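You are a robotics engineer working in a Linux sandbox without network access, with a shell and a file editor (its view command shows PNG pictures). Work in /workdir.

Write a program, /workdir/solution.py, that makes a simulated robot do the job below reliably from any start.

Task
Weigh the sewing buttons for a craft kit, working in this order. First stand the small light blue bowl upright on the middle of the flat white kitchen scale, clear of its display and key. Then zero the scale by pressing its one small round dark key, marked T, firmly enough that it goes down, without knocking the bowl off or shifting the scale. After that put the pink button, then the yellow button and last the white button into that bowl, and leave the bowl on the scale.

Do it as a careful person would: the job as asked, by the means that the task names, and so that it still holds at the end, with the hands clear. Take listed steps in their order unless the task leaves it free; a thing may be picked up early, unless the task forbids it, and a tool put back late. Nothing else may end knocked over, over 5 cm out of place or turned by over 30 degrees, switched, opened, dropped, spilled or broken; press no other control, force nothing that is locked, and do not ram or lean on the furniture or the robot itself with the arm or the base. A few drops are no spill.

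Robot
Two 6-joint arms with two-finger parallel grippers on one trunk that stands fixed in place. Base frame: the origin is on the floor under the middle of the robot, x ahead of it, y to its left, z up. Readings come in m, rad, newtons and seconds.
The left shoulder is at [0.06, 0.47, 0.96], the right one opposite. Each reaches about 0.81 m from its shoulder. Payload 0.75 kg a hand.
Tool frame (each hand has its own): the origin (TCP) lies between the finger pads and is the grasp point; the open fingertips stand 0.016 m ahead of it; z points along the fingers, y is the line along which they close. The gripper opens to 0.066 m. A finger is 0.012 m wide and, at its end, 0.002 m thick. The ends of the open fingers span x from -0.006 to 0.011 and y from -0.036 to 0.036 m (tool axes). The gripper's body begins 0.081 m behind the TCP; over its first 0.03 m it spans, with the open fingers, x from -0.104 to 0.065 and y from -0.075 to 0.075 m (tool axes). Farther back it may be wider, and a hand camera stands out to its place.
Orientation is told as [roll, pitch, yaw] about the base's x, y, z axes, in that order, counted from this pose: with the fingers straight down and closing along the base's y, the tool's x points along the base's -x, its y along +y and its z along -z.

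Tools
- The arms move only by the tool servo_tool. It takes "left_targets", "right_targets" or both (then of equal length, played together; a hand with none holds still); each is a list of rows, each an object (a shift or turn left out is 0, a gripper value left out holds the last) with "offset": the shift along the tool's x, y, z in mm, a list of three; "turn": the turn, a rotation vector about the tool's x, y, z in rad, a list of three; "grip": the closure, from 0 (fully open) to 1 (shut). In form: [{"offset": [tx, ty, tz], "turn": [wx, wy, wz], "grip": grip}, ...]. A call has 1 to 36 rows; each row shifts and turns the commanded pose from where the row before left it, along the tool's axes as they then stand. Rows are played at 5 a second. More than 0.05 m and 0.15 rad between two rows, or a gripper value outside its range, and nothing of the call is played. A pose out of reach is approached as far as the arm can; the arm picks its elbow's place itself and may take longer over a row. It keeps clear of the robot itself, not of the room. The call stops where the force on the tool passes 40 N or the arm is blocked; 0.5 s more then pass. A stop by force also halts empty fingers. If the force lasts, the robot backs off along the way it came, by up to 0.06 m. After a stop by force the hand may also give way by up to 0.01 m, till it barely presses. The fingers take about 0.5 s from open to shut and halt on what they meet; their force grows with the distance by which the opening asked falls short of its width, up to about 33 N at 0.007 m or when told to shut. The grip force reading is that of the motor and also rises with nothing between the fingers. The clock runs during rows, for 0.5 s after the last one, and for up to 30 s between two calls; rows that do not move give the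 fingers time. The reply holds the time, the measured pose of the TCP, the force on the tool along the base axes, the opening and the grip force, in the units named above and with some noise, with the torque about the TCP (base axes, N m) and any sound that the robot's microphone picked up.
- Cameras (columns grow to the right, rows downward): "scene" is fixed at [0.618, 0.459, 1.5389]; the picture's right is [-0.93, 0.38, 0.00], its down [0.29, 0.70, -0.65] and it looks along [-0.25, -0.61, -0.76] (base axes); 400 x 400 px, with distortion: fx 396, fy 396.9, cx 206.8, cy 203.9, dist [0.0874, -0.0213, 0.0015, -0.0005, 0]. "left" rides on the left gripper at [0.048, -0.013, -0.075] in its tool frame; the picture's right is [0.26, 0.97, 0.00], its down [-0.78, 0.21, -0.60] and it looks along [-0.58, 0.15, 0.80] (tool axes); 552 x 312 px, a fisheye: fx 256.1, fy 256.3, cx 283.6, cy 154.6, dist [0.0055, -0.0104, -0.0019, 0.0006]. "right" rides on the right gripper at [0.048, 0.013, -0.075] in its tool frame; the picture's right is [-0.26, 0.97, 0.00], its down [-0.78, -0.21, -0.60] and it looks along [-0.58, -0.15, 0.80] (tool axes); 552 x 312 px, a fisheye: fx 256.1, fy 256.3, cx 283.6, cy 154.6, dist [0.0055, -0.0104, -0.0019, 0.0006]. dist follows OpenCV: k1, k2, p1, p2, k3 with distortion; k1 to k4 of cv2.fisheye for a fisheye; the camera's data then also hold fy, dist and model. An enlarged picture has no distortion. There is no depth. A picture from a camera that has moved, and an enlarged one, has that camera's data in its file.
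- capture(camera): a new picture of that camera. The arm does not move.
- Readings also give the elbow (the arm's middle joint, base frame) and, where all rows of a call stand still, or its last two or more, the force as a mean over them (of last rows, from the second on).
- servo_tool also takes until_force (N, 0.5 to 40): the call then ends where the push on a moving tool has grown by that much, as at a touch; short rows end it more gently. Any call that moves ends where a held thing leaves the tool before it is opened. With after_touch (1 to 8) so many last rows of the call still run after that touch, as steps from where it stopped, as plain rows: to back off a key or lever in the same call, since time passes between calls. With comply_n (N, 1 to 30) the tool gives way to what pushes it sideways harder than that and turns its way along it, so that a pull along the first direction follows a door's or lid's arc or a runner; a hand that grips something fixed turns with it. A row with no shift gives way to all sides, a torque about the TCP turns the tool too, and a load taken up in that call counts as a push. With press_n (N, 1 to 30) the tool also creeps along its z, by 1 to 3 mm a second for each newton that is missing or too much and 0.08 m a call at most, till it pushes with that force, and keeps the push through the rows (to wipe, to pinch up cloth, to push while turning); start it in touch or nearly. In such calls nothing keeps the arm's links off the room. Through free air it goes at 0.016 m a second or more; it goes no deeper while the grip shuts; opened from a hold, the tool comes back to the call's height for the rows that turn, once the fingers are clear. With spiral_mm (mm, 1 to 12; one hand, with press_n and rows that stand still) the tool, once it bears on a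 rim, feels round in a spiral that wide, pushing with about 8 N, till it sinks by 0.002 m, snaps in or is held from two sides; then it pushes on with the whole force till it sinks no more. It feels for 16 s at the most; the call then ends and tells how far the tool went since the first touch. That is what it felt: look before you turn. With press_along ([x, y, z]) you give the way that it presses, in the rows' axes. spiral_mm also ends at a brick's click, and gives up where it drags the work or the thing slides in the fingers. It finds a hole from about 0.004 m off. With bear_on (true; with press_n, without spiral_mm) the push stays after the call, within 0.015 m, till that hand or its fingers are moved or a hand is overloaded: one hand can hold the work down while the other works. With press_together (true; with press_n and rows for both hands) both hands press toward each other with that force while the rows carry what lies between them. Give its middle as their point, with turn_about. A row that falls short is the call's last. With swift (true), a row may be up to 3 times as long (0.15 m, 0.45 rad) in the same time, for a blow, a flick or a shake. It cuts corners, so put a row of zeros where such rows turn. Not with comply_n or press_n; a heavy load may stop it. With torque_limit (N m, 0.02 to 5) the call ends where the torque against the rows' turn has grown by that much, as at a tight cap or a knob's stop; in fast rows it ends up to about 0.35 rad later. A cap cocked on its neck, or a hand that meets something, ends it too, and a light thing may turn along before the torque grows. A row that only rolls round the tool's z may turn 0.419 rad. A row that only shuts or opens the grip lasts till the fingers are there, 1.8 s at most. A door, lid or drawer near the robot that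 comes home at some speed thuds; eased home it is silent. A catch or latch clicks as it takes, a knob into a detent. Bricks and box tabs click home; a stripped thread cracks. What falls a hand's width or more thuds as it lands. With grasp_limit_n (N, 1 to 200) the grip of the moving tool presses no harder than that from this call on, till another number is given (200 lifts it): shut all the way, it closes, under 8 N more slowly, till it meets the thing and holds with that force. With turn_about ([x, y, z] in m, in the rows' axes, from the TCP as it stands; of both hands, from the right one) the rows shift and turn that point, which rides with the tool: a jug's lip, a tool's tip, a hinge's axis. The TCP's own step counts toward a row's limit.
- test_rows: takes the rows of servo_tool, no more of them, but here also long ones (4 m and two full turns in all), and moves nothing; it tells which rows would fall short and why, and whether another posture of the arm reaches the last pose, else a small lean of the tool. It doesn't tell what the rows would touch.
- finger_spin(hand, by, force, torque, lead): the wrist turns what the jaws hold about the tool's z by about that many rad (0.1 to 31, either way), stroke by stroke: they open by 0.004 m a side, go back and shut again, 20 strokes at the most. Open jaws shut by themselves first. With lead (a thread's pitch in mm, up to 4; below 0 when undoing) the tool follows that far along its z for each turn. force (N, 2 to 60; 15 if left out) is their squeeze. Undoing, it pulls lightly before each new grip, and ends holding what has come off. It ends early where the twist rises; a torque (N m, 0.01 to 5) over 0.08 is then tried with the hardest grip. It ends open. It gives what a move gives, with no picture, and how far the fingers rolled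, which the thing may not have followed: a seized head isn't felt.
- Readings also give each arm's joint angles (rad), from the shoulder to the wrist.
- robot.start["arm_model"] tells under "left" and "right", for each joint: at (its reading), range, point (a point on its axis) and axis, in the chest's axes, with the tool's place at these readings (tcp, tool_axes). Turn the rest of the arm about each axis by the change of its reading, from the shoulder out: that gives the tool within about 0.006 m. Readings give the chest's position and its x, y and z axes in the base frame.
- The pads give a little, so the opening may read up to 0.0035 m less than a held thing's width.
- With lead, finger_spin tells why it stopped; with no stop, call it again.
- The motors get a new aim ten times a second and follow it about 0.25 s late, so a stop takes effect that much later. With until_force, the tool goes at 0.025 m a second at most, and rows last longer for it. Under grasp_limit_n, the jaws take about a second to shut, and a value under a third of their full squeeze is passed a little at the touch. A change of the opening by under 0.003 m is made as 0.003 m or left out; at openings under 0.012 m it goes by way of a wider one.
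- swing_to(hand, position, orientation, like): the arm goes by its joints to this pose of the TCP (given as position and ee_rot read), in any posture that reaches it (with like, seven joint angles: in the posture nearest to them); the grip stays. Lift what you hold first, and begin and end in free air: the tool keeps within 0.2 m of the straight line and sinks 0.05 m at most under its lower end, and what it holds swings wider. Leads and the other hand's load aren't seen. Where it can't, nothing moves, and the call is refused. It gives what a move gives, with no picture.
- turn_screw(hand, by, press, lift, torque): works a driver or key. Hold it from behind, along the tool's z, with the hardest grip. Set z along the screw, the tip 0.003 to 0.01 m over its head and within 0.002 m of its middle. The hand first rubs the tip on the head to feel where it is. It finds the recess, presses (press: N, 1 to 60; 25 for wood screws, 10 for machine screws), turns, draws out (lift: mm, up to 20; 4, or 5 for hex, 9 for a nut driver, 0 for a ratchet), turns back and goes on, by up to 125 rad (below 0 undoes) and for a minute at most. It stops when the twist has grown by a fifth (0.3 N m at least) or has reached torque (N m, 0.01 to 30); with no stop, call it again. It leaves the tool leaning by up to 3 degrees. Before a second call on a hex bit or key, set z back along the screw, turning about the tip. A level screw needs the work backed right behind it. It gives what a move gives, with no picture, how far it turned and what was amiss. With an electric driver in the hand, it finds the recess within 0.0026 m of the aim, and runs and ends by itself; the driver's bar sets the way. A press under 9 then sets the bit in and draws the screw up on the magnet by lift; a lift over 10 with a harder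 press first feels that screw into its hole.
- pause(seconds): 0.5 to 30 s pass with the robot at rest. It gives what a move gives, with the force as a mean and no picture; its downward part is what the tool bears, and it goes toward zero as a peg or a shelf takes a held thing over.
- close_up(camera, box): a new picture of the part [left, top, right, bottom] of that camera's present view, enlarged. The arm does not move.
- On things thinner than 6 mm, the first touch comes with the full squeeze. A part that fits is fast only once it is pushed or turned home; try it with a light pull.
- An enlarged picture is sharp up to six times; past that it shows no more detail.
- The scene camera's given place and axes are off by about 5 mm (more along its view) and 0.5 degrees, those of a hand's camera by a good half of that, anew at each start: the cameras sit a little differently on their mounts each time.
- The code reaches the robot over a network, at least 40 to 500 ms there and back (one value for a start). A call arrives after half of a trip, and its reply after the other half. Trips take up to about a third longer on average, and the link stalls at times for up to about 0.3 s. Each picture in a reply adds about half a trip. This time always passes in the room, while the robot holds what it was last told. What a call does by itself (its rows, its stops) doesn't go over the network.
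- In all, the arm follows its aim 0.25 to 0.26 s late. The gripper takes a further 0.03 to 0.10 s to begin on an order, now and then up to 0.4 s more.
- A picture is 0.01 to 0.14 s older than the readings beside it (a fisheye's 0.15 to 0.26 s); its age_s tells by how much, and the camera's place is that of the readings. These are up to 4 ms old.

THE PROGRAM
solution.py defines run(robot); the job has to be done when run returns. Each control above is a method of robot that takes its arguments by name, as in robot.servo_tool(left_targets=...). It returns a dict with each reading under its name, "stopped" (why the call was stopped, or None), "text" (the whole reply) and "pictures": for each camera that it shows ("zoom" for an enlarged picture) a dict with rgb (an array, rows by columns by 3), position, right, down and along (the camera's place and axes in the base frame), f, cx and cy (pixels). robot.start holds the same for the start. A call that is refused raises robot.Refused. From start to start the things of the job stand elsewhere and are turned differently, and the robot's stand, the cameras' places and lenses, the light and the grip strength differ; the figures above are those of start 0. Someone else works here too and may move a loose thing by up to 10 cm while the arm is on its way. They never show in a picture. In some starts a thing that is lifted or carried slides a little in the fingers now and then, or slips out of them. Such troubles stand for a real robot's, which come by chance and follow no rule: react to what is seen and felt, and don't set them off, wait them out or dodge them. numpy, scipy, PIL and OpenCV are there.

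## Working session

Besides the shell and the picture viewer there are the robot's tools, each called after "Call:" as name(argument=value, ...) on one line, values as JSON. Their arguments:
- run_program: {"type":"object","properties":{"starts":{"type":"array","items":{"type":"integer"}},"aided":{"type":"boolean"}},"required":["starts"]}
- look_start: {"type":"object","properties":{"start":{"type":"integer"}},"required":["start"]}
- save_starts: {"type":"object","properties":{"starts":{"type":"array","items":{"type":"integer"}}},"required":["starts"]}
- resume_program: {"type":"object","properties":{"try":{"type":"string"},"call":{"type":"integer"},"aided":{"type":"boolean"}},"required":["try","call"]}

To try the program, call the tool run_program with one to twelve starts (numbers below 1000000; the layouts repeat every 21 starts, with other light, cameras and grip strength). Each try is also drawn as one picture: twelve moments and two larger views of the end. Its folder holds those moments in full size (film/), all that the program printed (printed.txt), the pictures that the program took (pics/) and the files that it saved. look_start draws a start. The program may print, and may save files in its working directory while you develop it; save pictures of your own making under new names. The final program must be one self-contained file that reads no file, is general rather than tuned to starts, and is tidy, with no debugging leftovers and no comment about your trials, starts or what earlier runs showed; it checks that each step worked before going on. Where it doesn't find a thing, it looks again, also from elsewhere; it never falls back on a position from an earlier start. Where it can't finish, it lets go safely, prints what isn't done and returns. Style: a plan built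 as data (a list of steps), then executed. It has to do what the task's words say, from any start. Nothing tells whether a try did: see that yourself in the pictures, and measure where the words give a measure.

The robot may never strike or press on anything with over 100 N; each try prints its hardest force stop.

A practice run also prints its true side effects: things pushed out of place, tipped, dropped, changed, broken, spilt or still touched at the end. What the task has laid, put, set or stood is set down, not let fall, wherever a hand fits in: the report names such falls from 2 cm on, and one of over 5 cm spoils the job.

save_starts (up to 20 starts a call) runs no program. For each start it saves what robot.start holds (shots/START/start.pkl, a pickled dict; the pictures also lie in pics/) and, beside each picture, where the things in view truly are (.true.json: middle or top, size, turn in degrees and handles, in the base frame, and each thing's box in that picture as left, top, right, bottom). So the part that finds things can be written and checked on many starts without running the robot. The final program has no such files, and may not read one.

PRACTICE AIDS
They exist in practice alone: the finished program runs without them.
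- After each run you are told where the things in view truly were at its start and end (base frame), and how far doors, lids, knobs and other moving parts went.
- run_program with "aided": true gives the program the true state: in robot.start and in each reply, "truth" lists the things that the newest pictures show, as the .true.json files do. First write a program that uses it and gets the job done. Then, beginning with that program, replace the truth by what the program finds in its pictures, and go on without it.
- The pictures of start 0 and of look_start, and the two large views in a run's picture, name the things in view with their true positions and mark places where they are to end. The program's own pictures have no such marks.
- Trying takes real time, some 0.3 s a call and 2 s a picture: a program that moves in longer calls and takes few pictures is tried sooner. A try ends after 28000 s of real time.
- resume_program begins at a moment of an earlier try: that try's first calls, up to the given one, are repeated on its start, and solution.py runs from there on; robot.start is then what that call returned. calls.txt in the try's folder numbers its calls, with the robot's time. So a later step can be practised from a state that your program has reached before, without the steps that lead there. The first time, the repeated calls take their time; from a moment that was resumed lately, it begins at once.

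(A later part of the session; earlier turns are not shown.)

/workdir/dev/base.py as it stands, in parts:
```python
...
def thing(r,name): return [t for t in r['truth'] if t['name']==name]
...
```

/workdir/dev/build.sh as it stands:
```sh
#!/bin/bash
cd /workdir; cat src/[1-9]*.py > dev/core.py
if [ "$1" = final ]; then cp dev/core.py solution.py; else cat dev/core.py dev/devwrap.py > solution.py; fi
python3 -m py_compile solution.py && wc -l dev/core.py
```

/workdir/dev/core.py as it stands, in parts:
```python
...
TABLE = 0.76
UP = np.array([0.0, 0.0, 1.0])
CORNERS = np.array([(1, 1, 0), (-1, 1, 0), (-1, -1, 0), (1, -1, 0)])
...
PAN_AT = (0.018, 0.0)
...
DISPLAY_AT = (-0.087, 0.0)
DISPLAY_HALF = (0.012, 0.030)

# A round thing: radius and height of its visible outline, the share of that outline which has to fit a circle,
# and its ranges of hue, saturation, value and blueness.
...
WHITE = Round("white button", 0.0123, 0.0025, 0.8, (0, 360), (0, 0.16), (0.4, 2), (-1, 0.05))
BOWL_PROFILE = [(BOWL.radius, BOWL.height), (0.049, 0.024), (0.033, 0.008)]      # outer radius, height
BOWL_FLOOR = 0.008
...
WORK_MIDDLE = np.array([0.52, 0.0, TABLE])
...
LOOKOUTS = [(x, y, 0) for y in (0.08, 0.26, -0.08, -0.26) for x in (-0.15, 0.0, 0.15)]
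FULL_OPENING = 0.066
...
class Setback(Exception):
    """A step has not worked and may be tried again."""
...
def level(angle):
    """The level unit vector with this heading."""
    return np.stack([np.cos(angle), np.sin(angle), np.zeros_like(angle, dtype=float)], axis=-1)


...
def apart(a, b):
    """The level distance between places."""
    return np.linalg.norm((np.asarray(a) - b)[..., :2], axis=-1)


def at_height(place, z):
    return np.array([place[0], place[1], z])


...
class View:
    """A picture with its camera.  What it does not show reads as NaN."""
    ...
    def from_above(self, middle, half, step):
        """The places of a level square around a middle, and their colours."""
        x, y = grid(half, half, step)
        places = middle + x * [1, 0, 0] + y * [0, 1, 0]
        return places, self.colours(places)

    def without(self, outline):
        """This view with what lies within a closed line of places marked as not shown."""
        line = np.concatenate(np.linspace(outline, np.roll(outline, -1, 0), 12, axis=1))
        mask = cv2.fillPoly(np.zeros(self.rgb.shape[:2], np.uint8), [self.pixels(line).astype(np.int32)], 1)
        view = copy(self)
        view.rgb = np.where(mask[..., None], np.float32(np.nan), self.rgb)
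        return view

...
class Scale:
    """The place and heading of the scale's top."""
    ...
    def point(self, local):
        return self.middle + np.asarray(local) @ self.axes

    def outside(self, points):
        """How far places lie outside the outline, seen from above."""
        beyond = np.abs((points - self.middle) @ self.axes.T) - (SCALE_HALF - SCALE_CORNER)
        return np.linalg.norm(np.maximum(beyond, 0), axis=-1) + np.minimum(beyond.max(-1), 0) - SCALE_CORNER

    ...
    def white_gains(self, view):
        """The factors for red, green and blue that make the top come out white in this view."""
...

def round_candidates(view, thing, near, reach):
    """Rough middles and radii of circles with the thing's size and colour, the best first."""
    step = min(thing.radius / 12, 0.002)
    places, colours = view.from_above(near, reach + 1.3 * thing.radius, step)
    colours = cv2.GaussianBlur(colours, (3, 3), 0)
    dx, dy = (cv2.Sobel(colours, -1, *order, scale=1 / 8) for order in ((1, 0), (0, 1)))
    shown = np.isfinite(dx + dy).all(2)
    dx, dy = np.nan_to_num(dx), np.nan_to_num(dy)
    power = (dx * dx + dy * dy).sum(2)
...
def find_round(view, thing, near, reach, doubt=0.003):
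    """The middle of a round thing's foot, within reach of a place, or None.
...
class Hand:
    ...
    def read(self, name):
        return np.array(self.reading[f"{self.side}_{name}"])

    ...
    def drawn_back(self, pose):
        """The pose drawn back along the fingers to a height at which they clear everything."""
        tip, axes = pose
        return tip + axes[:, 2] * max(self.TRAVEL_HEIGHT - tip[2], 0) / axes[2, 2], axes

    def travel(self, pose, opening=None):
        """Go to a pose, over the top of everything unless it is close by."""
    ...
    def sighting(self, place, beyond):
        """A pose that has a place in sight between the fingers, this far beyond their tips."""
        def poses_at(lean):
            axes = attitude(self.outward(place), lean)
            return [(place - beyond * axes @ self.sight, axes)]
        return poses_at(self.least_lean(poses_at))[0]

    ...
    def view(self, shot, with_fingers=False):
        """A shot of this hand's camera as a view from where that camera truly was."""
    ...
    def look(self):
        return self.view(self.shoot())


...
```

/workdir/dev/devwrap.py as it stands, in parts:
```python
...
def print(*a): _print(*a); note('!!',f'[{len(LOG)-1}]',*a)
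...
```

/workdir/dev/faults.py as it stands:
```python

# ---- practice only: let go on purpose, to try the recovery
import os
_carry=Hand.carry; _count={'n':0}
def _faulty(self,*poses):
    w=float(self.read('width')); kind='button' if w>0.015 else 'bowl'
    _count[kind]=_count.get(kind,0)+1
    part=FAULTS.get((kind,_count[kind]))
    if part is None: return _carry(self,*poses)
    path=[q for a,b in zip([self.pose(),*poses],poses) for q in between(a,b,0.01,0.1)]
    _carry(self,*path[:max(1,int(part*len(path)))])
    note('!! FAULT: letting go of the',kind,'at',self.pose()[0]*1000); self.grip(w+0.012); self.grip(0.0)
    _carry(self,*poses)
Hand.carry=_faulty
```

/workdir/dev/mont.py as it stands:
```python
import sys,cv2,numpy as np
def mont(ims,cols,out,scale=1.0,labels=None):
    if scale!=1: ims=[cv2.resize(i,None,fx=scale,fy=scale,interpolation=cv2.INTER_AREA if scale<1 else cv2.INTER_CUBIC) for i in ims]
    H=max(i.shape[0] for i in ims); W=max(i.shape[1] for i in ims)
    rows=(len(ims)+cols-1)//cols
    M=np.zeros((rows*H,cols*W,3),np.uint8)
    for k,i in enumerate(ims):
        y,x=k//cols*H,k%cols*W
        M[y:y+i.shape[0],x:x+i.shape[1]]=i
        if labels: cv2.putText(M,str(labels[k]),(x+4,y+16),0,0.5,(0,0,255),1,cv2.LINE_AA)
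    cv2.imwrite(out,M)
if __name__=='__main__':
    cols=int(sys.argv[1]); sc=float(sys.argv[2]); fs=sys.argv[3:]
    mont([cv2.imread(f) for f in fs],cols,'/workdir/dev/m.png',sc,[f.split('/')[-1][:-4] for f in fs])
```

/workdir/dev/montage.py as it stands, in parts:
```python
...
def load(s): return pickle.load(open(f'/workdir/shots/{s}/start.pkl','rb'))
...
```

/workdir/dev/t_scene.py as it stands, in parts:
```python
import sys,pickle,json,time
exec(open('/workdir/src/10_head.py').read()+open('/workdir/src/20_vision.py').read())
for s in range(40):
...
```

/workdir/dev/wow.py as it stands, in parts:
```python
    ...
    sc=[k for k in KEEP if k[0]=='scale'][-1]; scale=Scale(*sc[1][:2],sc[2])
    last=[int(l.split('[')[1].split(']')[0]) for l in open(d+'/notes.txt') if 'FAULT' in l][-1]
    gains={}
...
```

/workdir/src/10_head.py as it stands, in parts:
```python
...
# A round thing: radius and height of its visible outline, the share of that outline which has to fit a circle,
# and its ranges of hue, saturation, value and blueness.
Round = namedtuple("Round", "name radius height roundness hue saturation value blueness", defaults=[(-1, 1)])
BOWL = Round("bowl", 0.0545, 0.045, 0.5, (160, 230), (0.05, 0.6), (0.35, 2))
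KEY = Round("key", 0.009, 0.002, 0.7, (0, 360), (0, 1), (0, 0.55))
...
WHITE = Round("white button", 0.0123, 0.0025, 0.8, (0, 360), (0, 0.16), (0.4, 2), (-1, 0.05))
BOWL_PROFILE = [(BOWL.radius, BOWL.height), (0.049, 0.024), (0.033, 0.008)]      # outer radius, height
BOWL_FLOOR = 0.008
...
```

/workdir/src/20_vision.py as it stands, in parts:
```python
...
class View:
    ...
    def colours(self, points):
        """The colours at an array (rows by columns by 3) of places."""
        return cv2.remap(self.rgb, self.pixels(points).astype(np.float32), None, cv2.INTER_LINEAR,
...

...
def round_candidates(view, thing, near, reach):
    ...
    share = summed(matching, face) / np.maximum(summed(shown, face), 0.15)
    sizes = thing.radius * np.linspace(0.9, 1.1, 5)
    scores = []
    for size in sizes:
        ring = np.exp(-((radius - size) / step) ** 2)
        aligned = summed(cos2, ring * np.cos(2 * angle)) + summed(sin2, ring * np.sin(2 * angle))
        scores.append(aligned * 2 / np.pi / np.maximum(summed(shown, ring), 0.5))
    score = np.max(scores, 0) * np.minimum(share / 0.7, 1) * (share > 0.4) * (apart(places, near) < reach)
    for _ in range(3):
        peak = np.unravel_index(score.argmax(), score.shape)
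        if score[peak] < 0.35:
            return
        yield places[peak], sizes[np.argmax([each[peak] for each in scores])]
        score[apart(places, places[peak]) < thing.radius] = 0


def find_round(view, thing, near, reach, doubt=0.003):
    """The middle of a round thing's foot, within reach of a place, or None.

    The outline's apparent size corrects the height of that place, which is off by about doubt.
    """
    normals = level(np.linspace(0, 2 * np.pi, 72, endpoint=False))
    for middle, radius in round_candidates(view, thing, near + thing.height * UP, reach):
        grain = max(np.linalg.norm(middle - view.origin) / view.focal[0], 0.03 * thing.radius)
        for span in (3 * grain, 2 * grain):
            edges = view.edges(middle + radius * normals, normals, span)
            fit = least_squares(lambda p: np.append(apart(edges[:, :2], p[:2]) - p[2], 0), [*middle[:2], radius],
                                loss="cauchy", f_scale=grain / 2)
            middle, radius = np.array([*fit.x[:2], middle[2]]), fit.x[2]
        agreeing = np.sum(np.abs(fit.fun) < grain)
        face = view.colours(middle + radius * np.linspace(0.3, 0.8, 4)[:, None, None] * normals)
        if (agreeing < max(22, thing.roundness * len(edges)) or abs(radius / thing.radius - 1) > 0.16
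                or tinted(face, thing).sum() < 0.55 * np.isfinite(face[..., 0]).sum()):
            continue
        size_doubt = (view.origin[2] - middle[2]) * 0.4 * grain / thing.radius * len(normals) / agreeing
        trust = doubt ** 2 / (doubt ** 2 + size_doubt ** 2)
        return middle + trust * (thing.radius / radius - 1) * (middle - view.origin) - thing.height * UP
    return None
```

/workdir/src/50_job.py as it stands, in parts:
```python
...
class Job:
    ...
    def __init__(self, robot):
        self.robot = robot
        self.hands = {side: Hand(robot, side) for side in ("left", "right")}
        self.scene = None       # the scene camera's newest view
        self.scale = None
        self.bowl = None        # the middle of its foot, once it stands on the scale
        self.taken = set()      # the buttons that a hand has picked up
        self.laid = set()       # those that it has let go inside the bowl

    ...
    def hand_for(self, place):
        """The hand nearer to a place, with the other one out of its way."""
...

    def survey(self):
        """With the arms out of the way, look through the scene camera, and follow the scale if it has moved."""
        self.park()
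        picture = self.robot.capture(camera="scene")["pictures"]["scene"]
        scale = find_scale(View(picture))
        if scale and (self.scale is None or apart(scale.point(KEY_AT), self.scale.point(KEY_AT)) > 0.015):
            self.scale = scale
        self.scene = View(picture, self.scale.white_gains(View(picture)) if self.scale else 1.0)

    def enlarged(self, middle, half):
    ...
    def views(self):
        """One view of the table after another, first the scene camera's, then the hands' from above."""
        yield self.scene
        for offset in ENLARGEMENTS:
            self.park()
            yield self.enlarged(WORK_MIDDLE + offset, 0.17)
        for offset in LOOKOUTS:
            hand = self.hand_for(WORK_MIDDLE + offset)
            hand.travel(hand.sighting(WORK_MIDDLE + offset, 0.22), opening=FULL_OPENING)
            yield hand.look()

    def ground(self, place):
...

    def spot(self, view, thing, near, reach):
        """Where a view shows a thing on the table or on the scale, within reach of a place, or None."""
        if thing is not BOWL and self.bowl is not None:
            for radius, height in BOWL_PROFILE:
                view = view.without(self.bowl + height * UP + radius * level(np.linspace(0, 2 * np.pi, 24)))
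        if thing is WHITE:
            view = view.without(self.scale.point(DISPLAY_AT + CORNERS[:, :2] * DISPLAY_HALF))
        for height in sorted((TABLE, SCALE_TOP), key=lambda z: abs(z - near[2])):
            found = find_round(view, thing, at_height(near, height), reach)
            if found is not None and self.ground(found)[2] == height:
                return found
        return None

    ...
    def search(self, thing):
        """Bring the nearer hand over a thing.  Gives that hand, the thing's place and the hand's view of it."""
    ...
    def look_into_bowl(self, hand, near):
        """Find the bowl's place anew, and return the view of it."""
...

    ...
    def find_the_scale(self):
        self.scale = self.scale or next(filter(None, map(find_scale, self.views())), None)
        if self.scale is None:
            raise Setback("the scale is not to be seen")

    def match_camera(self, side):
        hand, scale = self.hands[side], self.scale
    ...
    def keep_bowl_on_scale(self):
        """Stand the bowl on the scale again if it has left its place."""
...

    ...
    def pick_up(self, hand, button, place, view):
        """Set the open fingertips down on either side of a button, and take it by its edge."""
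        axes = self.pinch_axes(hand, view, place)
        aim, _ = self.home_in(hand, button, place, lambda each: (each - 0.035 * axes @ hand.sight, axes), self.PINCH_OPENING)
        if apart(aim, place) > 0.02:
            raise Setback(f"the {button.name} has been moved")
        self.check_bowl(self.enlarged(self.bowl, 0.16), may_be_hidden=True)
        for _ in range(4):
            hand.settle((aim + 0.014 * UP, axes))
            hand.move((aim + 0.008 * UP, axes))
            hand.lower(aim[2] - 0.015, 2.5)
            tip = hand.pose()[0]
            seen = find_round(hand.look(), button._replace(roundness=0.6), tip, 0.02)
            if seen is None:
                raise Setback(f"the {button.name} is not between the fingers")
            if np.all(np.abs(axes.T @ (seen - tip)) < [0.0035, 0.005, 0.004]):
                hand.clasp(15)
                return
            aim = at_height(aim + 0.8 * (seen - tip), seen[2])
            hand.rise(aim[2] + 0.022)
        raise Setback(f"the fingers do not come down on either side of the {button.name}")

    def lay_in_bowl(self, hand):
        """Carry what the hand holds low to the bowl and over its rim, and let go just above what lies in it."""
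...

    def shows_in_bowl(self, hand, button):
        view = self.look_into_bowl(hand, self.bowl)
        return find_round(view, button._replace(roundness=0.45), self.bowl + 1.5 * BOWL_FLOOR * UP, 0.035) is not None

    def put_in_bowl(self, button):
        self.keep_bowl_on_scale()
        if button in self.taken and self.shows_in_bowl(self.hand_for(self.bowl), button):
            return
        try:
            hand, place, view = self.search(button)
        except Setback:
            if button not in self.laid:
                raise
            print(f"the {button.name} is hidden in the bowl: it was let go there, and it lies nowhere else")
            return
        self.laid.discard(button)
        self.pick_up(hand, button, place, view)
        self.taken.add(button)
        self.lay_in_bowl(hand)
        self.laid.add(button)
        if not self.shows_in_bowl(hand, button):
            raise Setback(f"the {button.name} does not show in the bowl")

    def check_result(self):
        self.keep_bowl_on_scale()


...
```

View /workdir/dev/m.png

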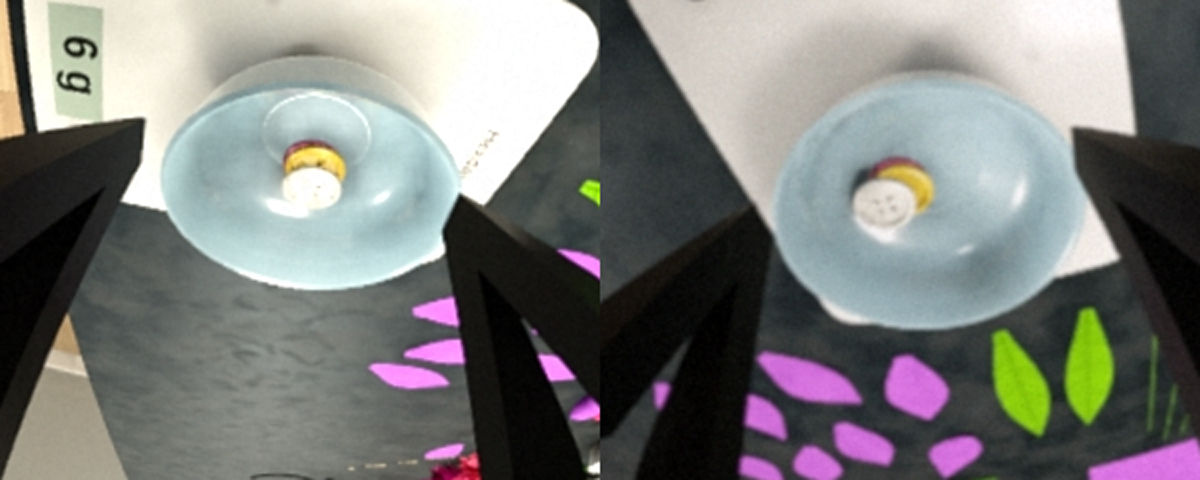

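```bash
cd /workdir && sed -i "s/if 'FAULT' in l\]/if 'hand is empty' in l]/" dev/wow.py && python3 dev/wow.py
```

```text
279
```

View /workdir/dev/m.png

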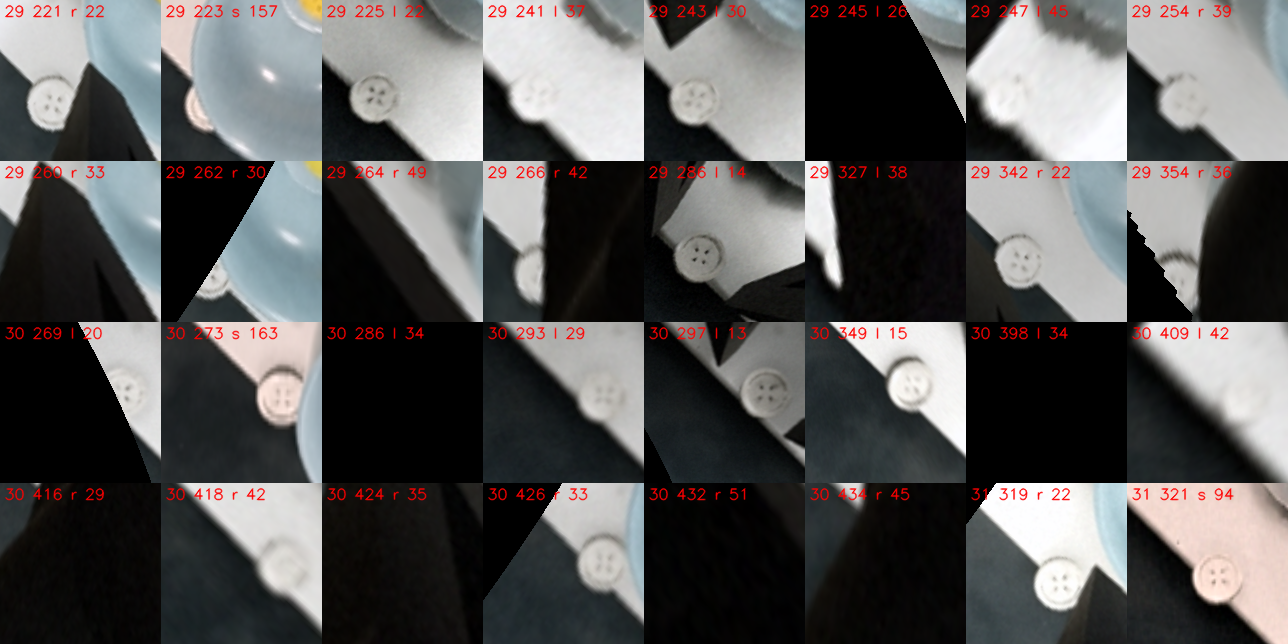

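```bash
cd /workdir && cat > dev/wow2.py <<'EOF'
import pickle,sys,glob,numpy as np,cv2
sys.path.insert(0,'/workdir/dev')
import core; from core import *
from multiprocessing import Pool
D=pickle.load(open('/workdir/dev/wow.pkl','rb'))
G={}
for d in glob.glob('/workdir/runs/017*'):
    LOG,KEEP=pickle.load(open(d+'/log.pkl','rb')); sc=[k for k in KEEP if k[0]=='scale'][-1]
    G[d[-2:]]=Scale(*sc[1][:2],sc[2]).white_gains(View(LOG[3][2]['pictures']['scene']))
def one(x):
    s,c,cam,pic,g,o,ax,t,scale=x
    v=View(pic,G[s] if cam=='scene' else g); v.origin,v.axes=o,ax
    v.rgb[v.rgb.max(2)<0.06]=np.nan if cam!='scene' else 0
    bowl=scale.point(PAN_AT)
    for radius,height in BOWL_PROFILE: v=v.without(bowl+height*UP+radius*level(np.linspace(0,2*np.pi,24)))
    v=v.without(scale.point(DISPLAY_AT+CORNERS[:,:2]*DISPLAY_HALF))
    res=[]
    for r in (0.8,0.65,0.5,0.4):
        f=find_round(v,WHITE._replace(roundness=r),scale.middle,0.14)
        res.append(0 if f is None or scale.outside(f)>0 else 1 if apart(f,t)<0.025 else 2)
    return cam=='scene',np.linalg.norm(o-t),res,s,c
with Pool(8) as p: R=p.map(one,D)
for name,test in (('scene',lambda r:r[0]),('<17',lambda r:not r[0] and r[1]<0.17),('17-25',lambda r:not r[0] and 0.17<r[1]<0.25),('25-35',lambda r:not r[0] and 0.25<r[1]<0.35),('>35',lambda r:not r[0] and r[1]>0.35)):
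    A=np.array([r[2] for r in R if test(r)]); print(name,len(A),'hit',(A==1).sum(0),'false',(A==2).sum(0))
print([(r[3],r[4],r[2]) for r in R if not r[0] and r[1]<0.17])
EOF
python3 dev/wow2.py
```

```text
scene 69 hit [18 18 18 18] false [ 8 19 23 23]
<17 12 hit [2 5 7 7] false [0 4 5 5]
17-25 102 hit [14 46 52 52] false [ 9 25 29 29]
25-35 36 hit [4 4 4 4] false [ 4 21 25 25]
>35 60 hit [6 8 9 9] false [ 5 17 17 17]
[('29', 286, [0, 1, 1, 1]), ('29', 540, [0, 2, 1, 1]), ('30', 297, [1, 2, 2, 2]), ('30', 313, [1, 1, 1, 1]), ('30', 333, [0, 0, 2, 2]), ('30', 349, [0, 1, 1, 1]), ('30', 373, [0, 1, 1, 1]), ('30', 471, [0, 2, 2, 2]), ('31', 341, [0, 1, 1, 1]), ('31', 350, [0, 0, 1, 1]), ('31', 358, [0, 0, 2, 2]), ('31', 399, [0, 2, 2, 2])]
```

```bash
cd /workdir && cat > dev/wow3.py <<'EOF'
exec(open('/workdir/dev/wow2.py').read().split('def one')[0])
from mont import mont
def prep(x):
    s,c,cam,pic,g,o,ax,t,scale=x
    v=View(pic,G[s] if cam=='scene' else g); v.origin,v.axes=o,ax
    if cam!='scene': v.rgb[v.rgb.max(2)<0.06]=np.nan
    bowl=scale.point(PAN_AT)
    for radius,height in BOWL_PROFILE: v=v.without(bowl+height*UP+radius*level(np.linspace(0,2*np.pi,24)))
    return v.without(scale.point(DISPLAY_AT+CORNERS[:,:2]*DISPLAY_HALF))
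def one(x):
    s,c,cam,pic,g,o,ax,t,scale=x; v=prep(x)
    f=find_round(v,WHITE._replace(roundness=0.5),scale.middle,0.14)
    if f is None or scale.outside(f)>0: return None
    im=(np.clip(np.nan_to_num(v.from_above(f+0.003*UP,0.025,0.0004)[1]),0,1)*255).astype(np.uint8)[...,::-1].copy()
    return apart(f,t)<0.025,im,f'{cam[0]}{np.linalg.norm(o-t)*100:.0f} '+str(np.round(scale.axes@(f-scale.middle)*1000).astype(int))
if __name__=='__main__':
    with Pool(8) as p: R=[r for r in p.map(one,D) if r]
    S=[r for r in R if not r[0]][::5][:20]+[r for r in R if r[0]][::4][:20]
    mont([r[1] for r in S],10,'/workdir/dev/m.png',1,[r[2] for r in S])
EOF
python3 dev/wow3.py
```

```text
(no output)
```

View /workdir/dev/m.png

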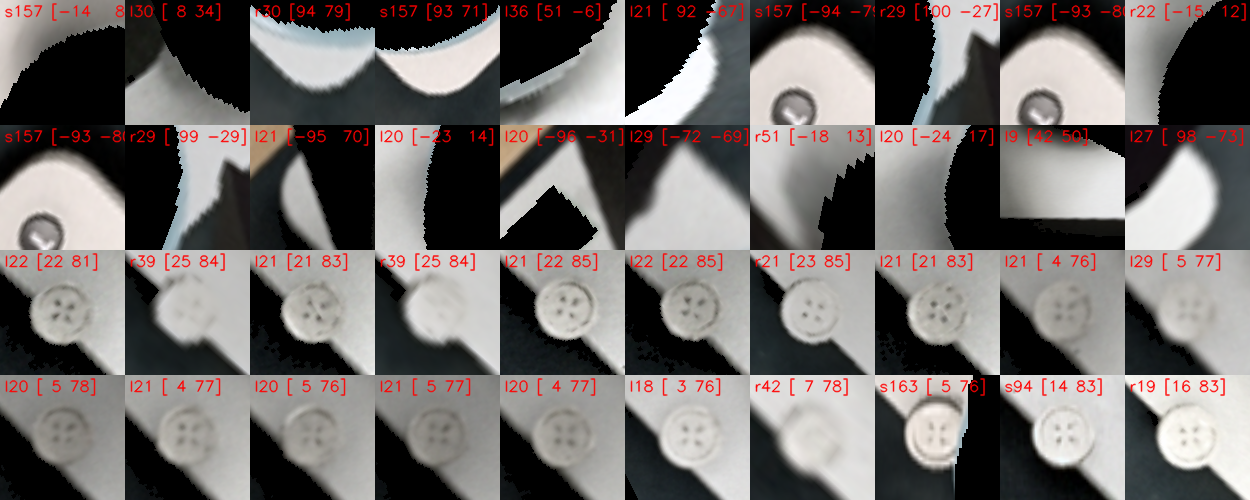

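```bash
cd /workdir && python3 - <<'EOF'
def rep(a,b):
    global s
    assert s.count(a)==1,(a,s.count(a)); s=s.replace(a,b)
p='src/10_head.py'; s=open(p).read()
rep('''# and its ranges of hue, saturation, value and blueness.
Round = namedtuple("Round", "name radius height roundness hue saturation value blueness", defaults=[(-1, 1)])
''','''# its ranges of hue, saturation, value and blueness, and whether a button's four holes have to show.
Round = namedtuple("Round", "name radius height roundness hue saturation value blueness holes", defaults=[(-1, 1), False])
''')
rep('''BOWL_PROFILE =''','''WHITE_ON_PALE = WHITE._replace(roundness=0.4, holes=True)
HOLES_RADIUS = 0.0038
BOWL_PROFILE =''')
open(p,'w').write(s)
p='src/20_vision.py'; s=open(p).read()
rep("    for _ in range(3):\n        peak","    for _ in range(6):\n        peak")
rep('''def find_round(''','''def shows_holes(view, middle):
    """Whether the brightness dips four times on a small circle at about this place."""
    middles = view.from_above(middle, 0.002, 0.0005)[0].reshape(-1, 1, 3)
    value = view.colours(middles + HOLES_RADIUS * level(np.linspace(0, 2 * np.pi, 32, endpoint=False))).mean(2)
    waves = np.abs(np.fft.rfft(value))
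    return np.any((waves[:, 4] > 0.8 * np.linalg.norm(waves[:, 1:8], axis=1)) & (waves[:, 4] > 0.01 * waves[:, 0]))


def find_round(''')
rep('''.sum()):
            continue
''','''.sum()
                or thing.holes and not shows_holes(view, middle)):
            continue
''')
open(p,'w').write(s)
p='src/50_job.py'; s=open(p).read()
rep('''        self.scene = View(picture, self.scale.white_gains(View(picture)) if self.scale else 1.0)
''','''        if self.scale and self.bowl is None and not self.taken:
            self.gains = self.scale.white_gains(View(picture))
        self.scene = View(picture, self.gains)
''')
open(p,'w').write(s)
EOF
dev/build.sh; cat > dev/wow4.py <<'EOF'
exec(open('/workdir/dev/wow3.py').read().split('def one(x)')[0].replace("split('def one')","split('def '+'one')"))
def one(x):
    s,c,cam,pic,g,o,ax,t,scale=x; v=prep(x); res=[]
    for r in (0.0034,0.0038,0.0042):
        core.HOLES_RADIUS=r
        f=find_round(v,WHITE_ON_PALE,scale.middle,0.14)
        res.append(0 if f is None or scale.outside(f)>0 else 1 if apart(f,t)<0.025 else 2)
    return cam=='scene',np.linalg.norm(o-t),res,s,c
with Pool(8) as p: R=p.map(one,D)
for name,test in (('scene',lambda r:r[0]),('<17',lambda r:not r[0] and r[1]<0.17),('17-25',lambda r:not r[0] and 0.17<r[1]<0.25),('25-35',lambda r:not r[0] and 0.25<r[1]<0.35),('>35',lambda r:not r[0] and r[1]>0.35)):
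    A=np.array([r[2] for r in R if test(r)]); print(name,len(A),'hit',(A==1).sum(0),'false',(A==2).sum(0))
print([(r[3],r[4],r[2]) for r in R if not r[0] and r[1]<0.17])
ims=[];lab=[]
for x,r in zip(D,R):
    if not r[0] and r[1]<0.25 and r[2][1]!=1:
        v=prep(x); c=v.from_above(x[7],0.035,0.00056)[1]
        if np.isfinite(c).mean()>0.4: ims.append((np.clip(np.nan_to_num(c),0,1)*255).astype(np.uint8)[...,::-1].copy()); lab.append(f'{x[0]} {x[1]} {r[1]*100:.0f}')
mont(ims[:30],10,'/workdir/dev/m.png',1,lab)
EOF
python3 dev/wow4.py
```

```text
1023 dev/core.py
scene 69 hit [18 18 16] false [0 0 0]
<17 12 hit [10 10  9] false [0 0 0]
17-25 102 hit [77 76 73] false [0 0 0]
25-35 36 hit [3 4 5] false [0 0 0]
>35 60 hit [1 1 2] false [0 0 0]
[('29', 286, [1, 1, 1]), ('29', 540, [1, 1, 1]), ('30', 297, [1, 1, 1]), ('30', 313, [1, 1, 1]), ('30', 333, [1, 1, 1]), ('30', 349, [1, 1, 0]), ('30', 373, [1, 1, 1]), ('30', 471, [1, 1, 1]), ('31', 341, [1, 1, 1]), ('31', 350, [1, 1, 1]), ('31', 358, [0, 0, 0]), ('31', 399, [0, 0, 0])]
```

View /workdir/dev/m.png

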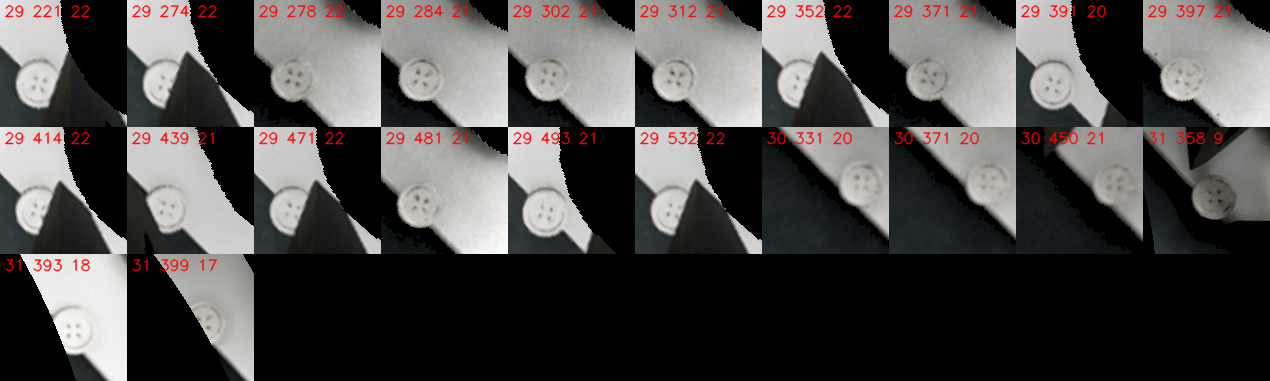

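```bash
cd /workdir && python3 - <<'EOF'
def rep(a,b):
    global s
    assert s.count(a)==1,(a,s.count(a)); s=s.replace(a,b)
p='src/10_head.py'; s=open(p).read()
rep("WHITE._replace(roundness=0.4, holes=True)","WHITE._replace(roundness=0.4, saturation=(0, 0.25), value=(0.15, 2), holes=True)")
rep("HOLES_RADIUS = 0.0038","HOLES_RADIUS = 0.0036")
rep('''DISPLAY_HALF = (0.012, 0.030)
''','''DISPLAY_HALF = (0.012, 0.030)
BESIDE_PAN = [(0.018, 0.075), (0.018, -0.075), (-0.06, 0.0), (0.095, 0.0)]
''')
open(p,'w').write(s)
p='src/20_vision.py'; s=open(p).read()
rep("> 0.8 * np.linalg.norm(waves","> 0.75 * np.linalg.norm(waves")
open(p,'w').write(s)
p='src/50_job.py'; s=open(p).read()
rep('''        if self.scale and self.bowl is None and not self.taken:
            self.gains = self.scale.white_gains(View(picture))
''','')
rep('''        self.scale = None
''','''        self.gains = np.ones(3)     # its white balance
        self.scale = None
''')
rep('''            raise Setback("the scale is not to be seen")
''','''            raise Setback("the scale is not to be seen")
        self.gains = self.scale.white_gains(self.scene)
''')
rep('''        for offset in LOOKOUTS:
            hand = self.hand_for(WORK_MIDDLE + offset)
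            hand.travel(hand.sighting(WORK_MIDDLE + offset, 0.22), opening=FULL_OPENING)
''','''        close = [] if self.bowl is None else self.scale.point(BESIDE_PAN)
        for place, beyond in [*product(close, [0.1]), *product(WORK_MIDDLE + LOOKOUTS, [0.22])]:
            hand = self.hand_for(place)
            hand.travel(hand.drawn_back(hand.sighting(place, beyond)), opening=FULL_OPENING)
''')
rep('''        if thing is WHITE:
            view = view.without(self.scale.point(DISPLAY_AT + CORNERS[:, :2] * DISPLAY_HALF))
''','')
rep('''            found = find_round(view, thing, at_height(near, height), reach)
''','''            found = find_round(view, look_of(thing, height), at_height(near, height), reach)
''')
rep('''            seen = find_round(hand.look(), button._replace(roundness=0.6), tip, 0.02)
''','''            seen = find_round(hand.look(), look_of(button, self.ground(aim)[2], 0.6), tip, 0.02)
''')
a=s.index('    def shows_in_bowl'); b=s.index('    def check_result')
s=s[:a]+'''    def shows_in_bowl(self, hand, button):
        view = self.look_into_bowl(hand, self.bowl)
        floor = self.bowl + (BOWL_FLOOR + 0.004) * UP
        return find_round(view, look_of(button, floor[2], 0.45), floor, 0.035) is not None

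    def put_in_bowl(self, button):
        self.keep_bowl_on_scale()
        if button in self.taken and self.shows_in_bowl(self.hand_for(self.bowl), button):
            return
        try:
            hand, place, view = self.search(button)
        except Setback:
            if button not in self.laid:
                raise
            print(f"the {button.name} is hidden in the bowl: it was let go there, and it lies nowhere else")
            return
        self.laid.discard(button)
        self.pick_up(hand, button, place, view)
        self.taken.add(button)
        self.lay_in_bowl(hand)
        self.laid.add(button)
        if not self.shows_in_bowl(hand, button):
            raise Setback(f"the {button.name} does not show in the bowl")

'''+s[b:]
open(p,'w').write(s)
p='src/20_vision.py'; s=open(p).read()
rep('''def round_candidates(''','''def look_of(thing, ground, roundness=1.0):
    """What to look for where a thing lies on a ground of this height, with at most this much roundness."""
    if thing is WHITE and ground > TABLE:
        return WHITE_ON_PALE
    return thing._replace(roundness=min(roundness, thing.roundness))


def round_candidates(''')
open(p,'w').write(s)
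EOF
dev/build.sh; python3 dev/wow4.py; cat > dev/inb2.py <<'EOF'
"""The white button in the bowl: found where it is, not found where it is not."""
import pickle,sys,glob,numpy as np
sys.path.insert(0,'/workdir/dev')
from core import *
from multiprocessing import Pool
def one(d):
    LOG,KEEP=pickle.load(open(d+'/log.pkl','rb')); out=[]
    N=[l for l in open(d+'/notes.txt')]
    w=[int(l.split('[')[1].split(']')[0]) for l in N if l.startswith('==') and 'white' in l]
    for k in KEEP:
        if k[0]!='inbowl': continue
        _,c,o,ax,g,b,name=k
        v=View(list(LOG[c][2]['pictures'].values())[0],g); v.origin,v.axes=o,ax
        there=bool(w) and c>w[0] and '017' not in d
        out.append((there,find_round(v,WHITE_ON_PALE,b+0.012*UP,0.035) is not None,find_round(v,WHITE._replace(roundness=0.45),b+0.012*UP,0.035) is not None,d[-11:],c))
    return out
with Pool(8) as p: R=sum(p.map(one,sorted(glob.glob('/workdir/runs/01[2-7]*'))),[])
for t in (True,False):
    A=[r for r in R if r[0]==t]; print('there' if t else 'absent',len(A),'holes',sum(r[1] for r in A),'outline',sum(r[2] for r in A),[r[3:] for r in A if r[1]!=t])
EOF
python3 dev/inb2.py
```

```text
1031 dev/core.py
scene 69 hit [18 18 17] false [0 0 0]
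<17 12 hit [10 10 10] false [0 0 0]
17-25 102 hit [77 77 77] false [0 0 0]
25-35 36 hit [5 5 5] false [0 0 0]
>35 60 hit [1 2 4] false [0 0 0]
[('29', 286, [1, 1, 1]), ('29', 540, [1, 1, 1]), ('30', 297, [1, 1, 1]), ('30', 313, [1, 1, 1]), ('30', 333, [0, 0, 0]), ('30', 349, [1, 1, 1]), ('30', 373, [1, 1, 1]), ('30', 471, [1, 1, 1]), ('31', 341, [1, 1, 1]), ('31', 350, [1, 1, 1]), ('31', 358, [1, 1, 1]), ('31', 399, [0, 0, 0])]
there 24 holes 20 outline 21 [('013_start16', 179), ('013_start16', 185), ('013_start17', 231), ('015_start18', 169)]
absent 135 holes 0 outline 23 []
```

```bash
cd /workdir && (cat dev/core.py dev/devwrap.py; echo "FAULTS={('bowl',1):0.5,('button',1):0.9,('button',6):0.25,('button',10):1.0}"; cat dev/faults.py) > solution.py
```

```text
(no output)
```

Call:
run_program(starts=[29,30,32], aided=true)

```text
start 29: the program ran to its end; ended at 591 s after 334 calls; force stops 0; side effects: none; picture: runs/018_start29/film.png
truly, at the start (base frame, m): small bowl middle [0.654, -0.156, 0.783], turned -65.0 degrees; kitchen scale pan top [0.529, -0.037, 0.778], turned -45.0 degrees; kitchen scale tare button middle [0.494, -0.149, 0.779], slid to -0.0 (shut 0.0, open 0.002); button middle [0.477, 0.187, 0.762], turned -31.0 degrees; button middle [0.398, 0.093, 0.762], turned -12.0 degrees; button middle [0.393, 0.044, 0.762], turned -79.0 degrees; light green florist tape middle [0.53, 0.247, 0.766], turned -45.0 degrees; kitchen scale middle [0.516, -0.049, 0.769], turned -45.0 degrees; florist wire middle [0.612, 0.251, 0.761]; florist wire middle [0.626, 0.236, 0.761]; crepe leaf middle [0.654, 0.159, 0.762], its own corners [[0.63, 0.121, 0.763], [0.686, 0.169, 0.764], [0.667, 0.19, 0.763], [0.614, 0.14, 0.763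]], 100% lying open; florist wire middle [0.641, 0.221, 0.761]; crepe leaf middle [0.689, 0.124, 0.762], its own corners [[0.669, 0.084, 0.763], [0.721, 0.137, 0.764], [0.7, 0.156, 0.763], [0.651, 0.101, 0.763]], 100% lying open; gift note middle [0.622, 0.339, 0.761], its own corners [[0.61, 0.288, 0.76], [0.674, 0.352, 0.76], [0.635, 0.391, 0.76], [0.571, 0.327, 0.76]], 100% lying open
truly, at the end (base frame, m): small bowl middle [0.533, -0.037, 0.801], turned -47.0 degrees; kitchen scale pan top [0.529, -0.037, 0.778], turned -45.0 degrees; kitchen scale tare button middle [0.494, -0.149, 0.779], slid to -0.0 (shut 0.0, open 0.002); button middle [0.541, -0.045, 0.787], turned -46.0 degrees; button middle [0.544, -0.046, 0.791], turned -25.0 degrees; button middle [0.537, -0.039, 0.795], turned -71.0 degrees; gift note middle [0.622, 0.339, 0.761], its own corners [[0.61, 0.288, 0.76], [0.674, 0.352, 0.76], [0.635, 0.391, 0.76], [0.571, 0.327, 0.76]], 100% lying open; light green florist tape middle [0.53, 0.247, 0.766], turned -45.0 degrees; florist wire middle [0.612, 0.251, 0.761]; florist wire middle [0.626, 0.236, 0.761]
truly, parts that move: kitchen scale tare button slides from 0 (shut) to 2 (open) mm: -0 at the start, -0 to 2 on the way, -0 at the end
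stand the bowl on the scale: the right hand is empty
put the pink button into the bowl: the left hand is empty
put the yellow button into the bowl: the left hand is empty
put the white button into the bowl: the left hand is empty
put the white button into the bowl: the fingers do not come down on either side of the white button
done

start 30: the program ran to its end; ended at 515 s after 255 calls; force stops 0; side effects: button was dropped, not set down; button was let fall 5 cm into its place; picture: runs/018_start30/film.png
truly, at the start (base frame, m): small bowl middle [0.67, -0.21, 0.783], turned 96.0 degrees; kitchen scale pan top [0.529, 0.034, 0.778], turned -45.0 degrees; kitchen scale tare button middle [0.494, -0.078, 0.779], slid to -0.0 (shut 0.0, open 0.002); button middle [0.513, 0.192, 0.762], turned -156.0 degrees; button middle [0.391, 0.21, 0.762], turned -82.0 degrees; button middle [0.358, 0.132, 0.762], turned 170.0 degrees; light green florist tape middle [0.53, 0.318, 0.766], turned -45.0 degrees; kitchen scale middle [0.516, 0.021, 0.769], turned -45.0 degrees; florist wire middle [0.612, 0.322, 0.761]; florist wire middle [0.626, 0.307, 0.761]; crepe leaf middle [0.654, 0.23, 0.762], its own corners [[0.63, 0.192, 0.763], [0.686, 0.24, 0.764], [0.667, 0.261, 0.763], [0.614, 0.21, 0.763]], 100% lying open; florist wire middle [0.641, 0.292, 0.761]; crepe leaf middle [0.689, 0.194, 0.762], its own corners [[0.669, 0.154, 0.763], [0.721, 0.207, 0.764], [0.7, 0.227, 0.763], [0.651, 0.171, 0.763]], 100% lying open; gift note middle [0.622, 0.41, 0.761], its own corners [[0.61, 0.359, 0.76], [0.674, 0.422, 0.76], [0.635, 0.461, 0.76], [0.571, 0.398, 0.76]], 100% lying open; crepe petal middle [0.718, 0.12, 0.761], its own corners [[0.709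, 0.093, 0.762], [0.742, 0.117, 0.762], [0.72, 0.144, 0.762], [0.69, 0.117, 0.761]], 100% lying open
truly, at the end (base frame, m): small bowl middle [0.531, 0.03, 0.801], turned 107.0 degrees; kitchen scale tare button middle [0.494, -0.078, 0.779], slid to -0.0 (shut 0.0, open 0.002); button middle [0.518, 0.089, 0.78], turned 147.0 degrees; button middle [0.391, 0.21, 0.762], turned -82.0 degrees; button middle [0.358, 0.132, 0.762], turned 170.0 degrees; light green florist tape middle [0.53, 0.318, 0.766], turned -45.0 degrees; gift note middle [0.622, 0.41, 0.761], its own corners [[0.61, 0.359, 0.76], [0.674, 0.422, 0.76], [0.635, 0.461, 0.76], [0.571, 0.398, 0.76]], 100% lying open; florist wire middle [0.612, 0.322, 0.761]; florist wire middle [0.626, 0.307, 0.761]; florist wire middle [0.641, 0.292, 0.761]
truly, parts that move: kitchen scale tare button slides from 0 (shut) to 2 (open) mm: -0 at the start, -0 to 2 on the way, -0 at the end
stand the bowl on the scale: the right hand is empty
put the pink button into the bowl: the left hand is empty
put the pink button into the bowl: the pink button is not where it was
put the pink button into the bowl: the pink button is not where it was
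put the pink button into the bowl: the pink button is not where it was
put the pink button into the bowl: the pink button is not where it was
put the pink button into the bowl: the pink button is not where it was
put the pink button into the bowl: the pink button is not where it was
put the pink button into the bowl: the pink button is not between the fingers
not done: put the pink button into the bowl; put the yellow button into the bowl; put the white button into the bowl; leave the bowl on the scale

start 32: the program ran to its end; ended at 714 s after 391 calls; force stops 0; side effects: none; picture: runs/018_start32/film.png
truly, at the start (base frame, m): small bowl middle [0.691, -0.243, 0.783], turned -139.0 degrees; kitchen scale pan top [0.529, -0.037, 0.778], turned -45.0 degrees; kitchen scale tare button middle [0.494, -0.149, 0.779], slid to -0.0 (shut 0.0, open 0.002); button middle [0.45, 0.194, 0.762], turned -36.0 degrees; button middle [0.334, 0.101, 0.762], turned -43.0 degrees; button middle [0.343, 0.006, 0.762], turned -71.0 degrees; kitchen scale middle [0.516, -0.049, 0.769], turned -45.0 degrees; light green florist tape middle [0.53, 0.247, 0.766], turned -45.0 degrees
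truly, at the end (base frame, m): small bowl middle [0.53, -0.039, 0.801], turned -126.0 degrees; kitchen scale pan top [0.529, -0.037, 0.778], turned -45.0 degrees; kitchen scale tare button middle [0.495, -0.149, 0.779], slid to -0.0 (shut 0.0, open 0.002); button middle [0.537, -0.049, 0.787], turned -49.0 degrees; button middle [0.535, -0.047, 0.791], turned -39.0 degrees; button middle [0.532, -0.036, 0.795], turned -88.0 degrees; gift note middle [0.622, 0.339, 0.761], its own corners [[0.61, 0.288, 0.76], [0.674, 0.352, 0.76], [0.635, 0.391, 0.76], [0.571, 0.327, 0.76]], 100% lying open; light green florist tape middle [0.53, 0.247, 0.766], turned -45.0 degrees; florist wire middle [0.612, 0.251, 0.761]
truly, parts that move: kitchen scale tare button slides from 0 (shut) to 2 (open) mm: -0 at the start, -0 to 2 on the way, -0 at the end
stand the bowl on the scale: the right hand is empty
put the pink button into the bowl: the left hand is empty
put the yellow button into the bowl: the left hand is empty
put the white button into the bowl: the right hand is empty
put the white button into the bowl: the fingers do not come down on either side of the white button
put the white button into the bowl: the fingers do not come down on either side of the white button
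done
```

```bash
cd /workdir; ls; ls runs | tail -20; cat dev/build.sh; wc -l src/*
```

```text
__pycache__
dev
pics
runs
shots
solution.py
src
start0
014_start18
014_start19
014_start20
014_start6
015_start18
015_start19
016_start21
016_start22
016_start23
016_start24
016_start25
016_start26
016_start27
016_start28
017_start29
017_start30
017_start31
018_start29
018_start30
018_start32
#!/bin/bash
cd /workdir; cat src/[1-9]*.py > dev/core.py
if [ "$1" = final ]; then cp dev/core.py solution.py; else cat dev/core.py dev/devwrap.py > solution.py; fi
python3 -m py_compile solution.py && wc -l dev/core.py
   99 src/10_head.py
  238 src/20_vision.py
  288 src/30_hand.py
   50 src/40_match.py
  356 src/50_job.py
 1031 total
```

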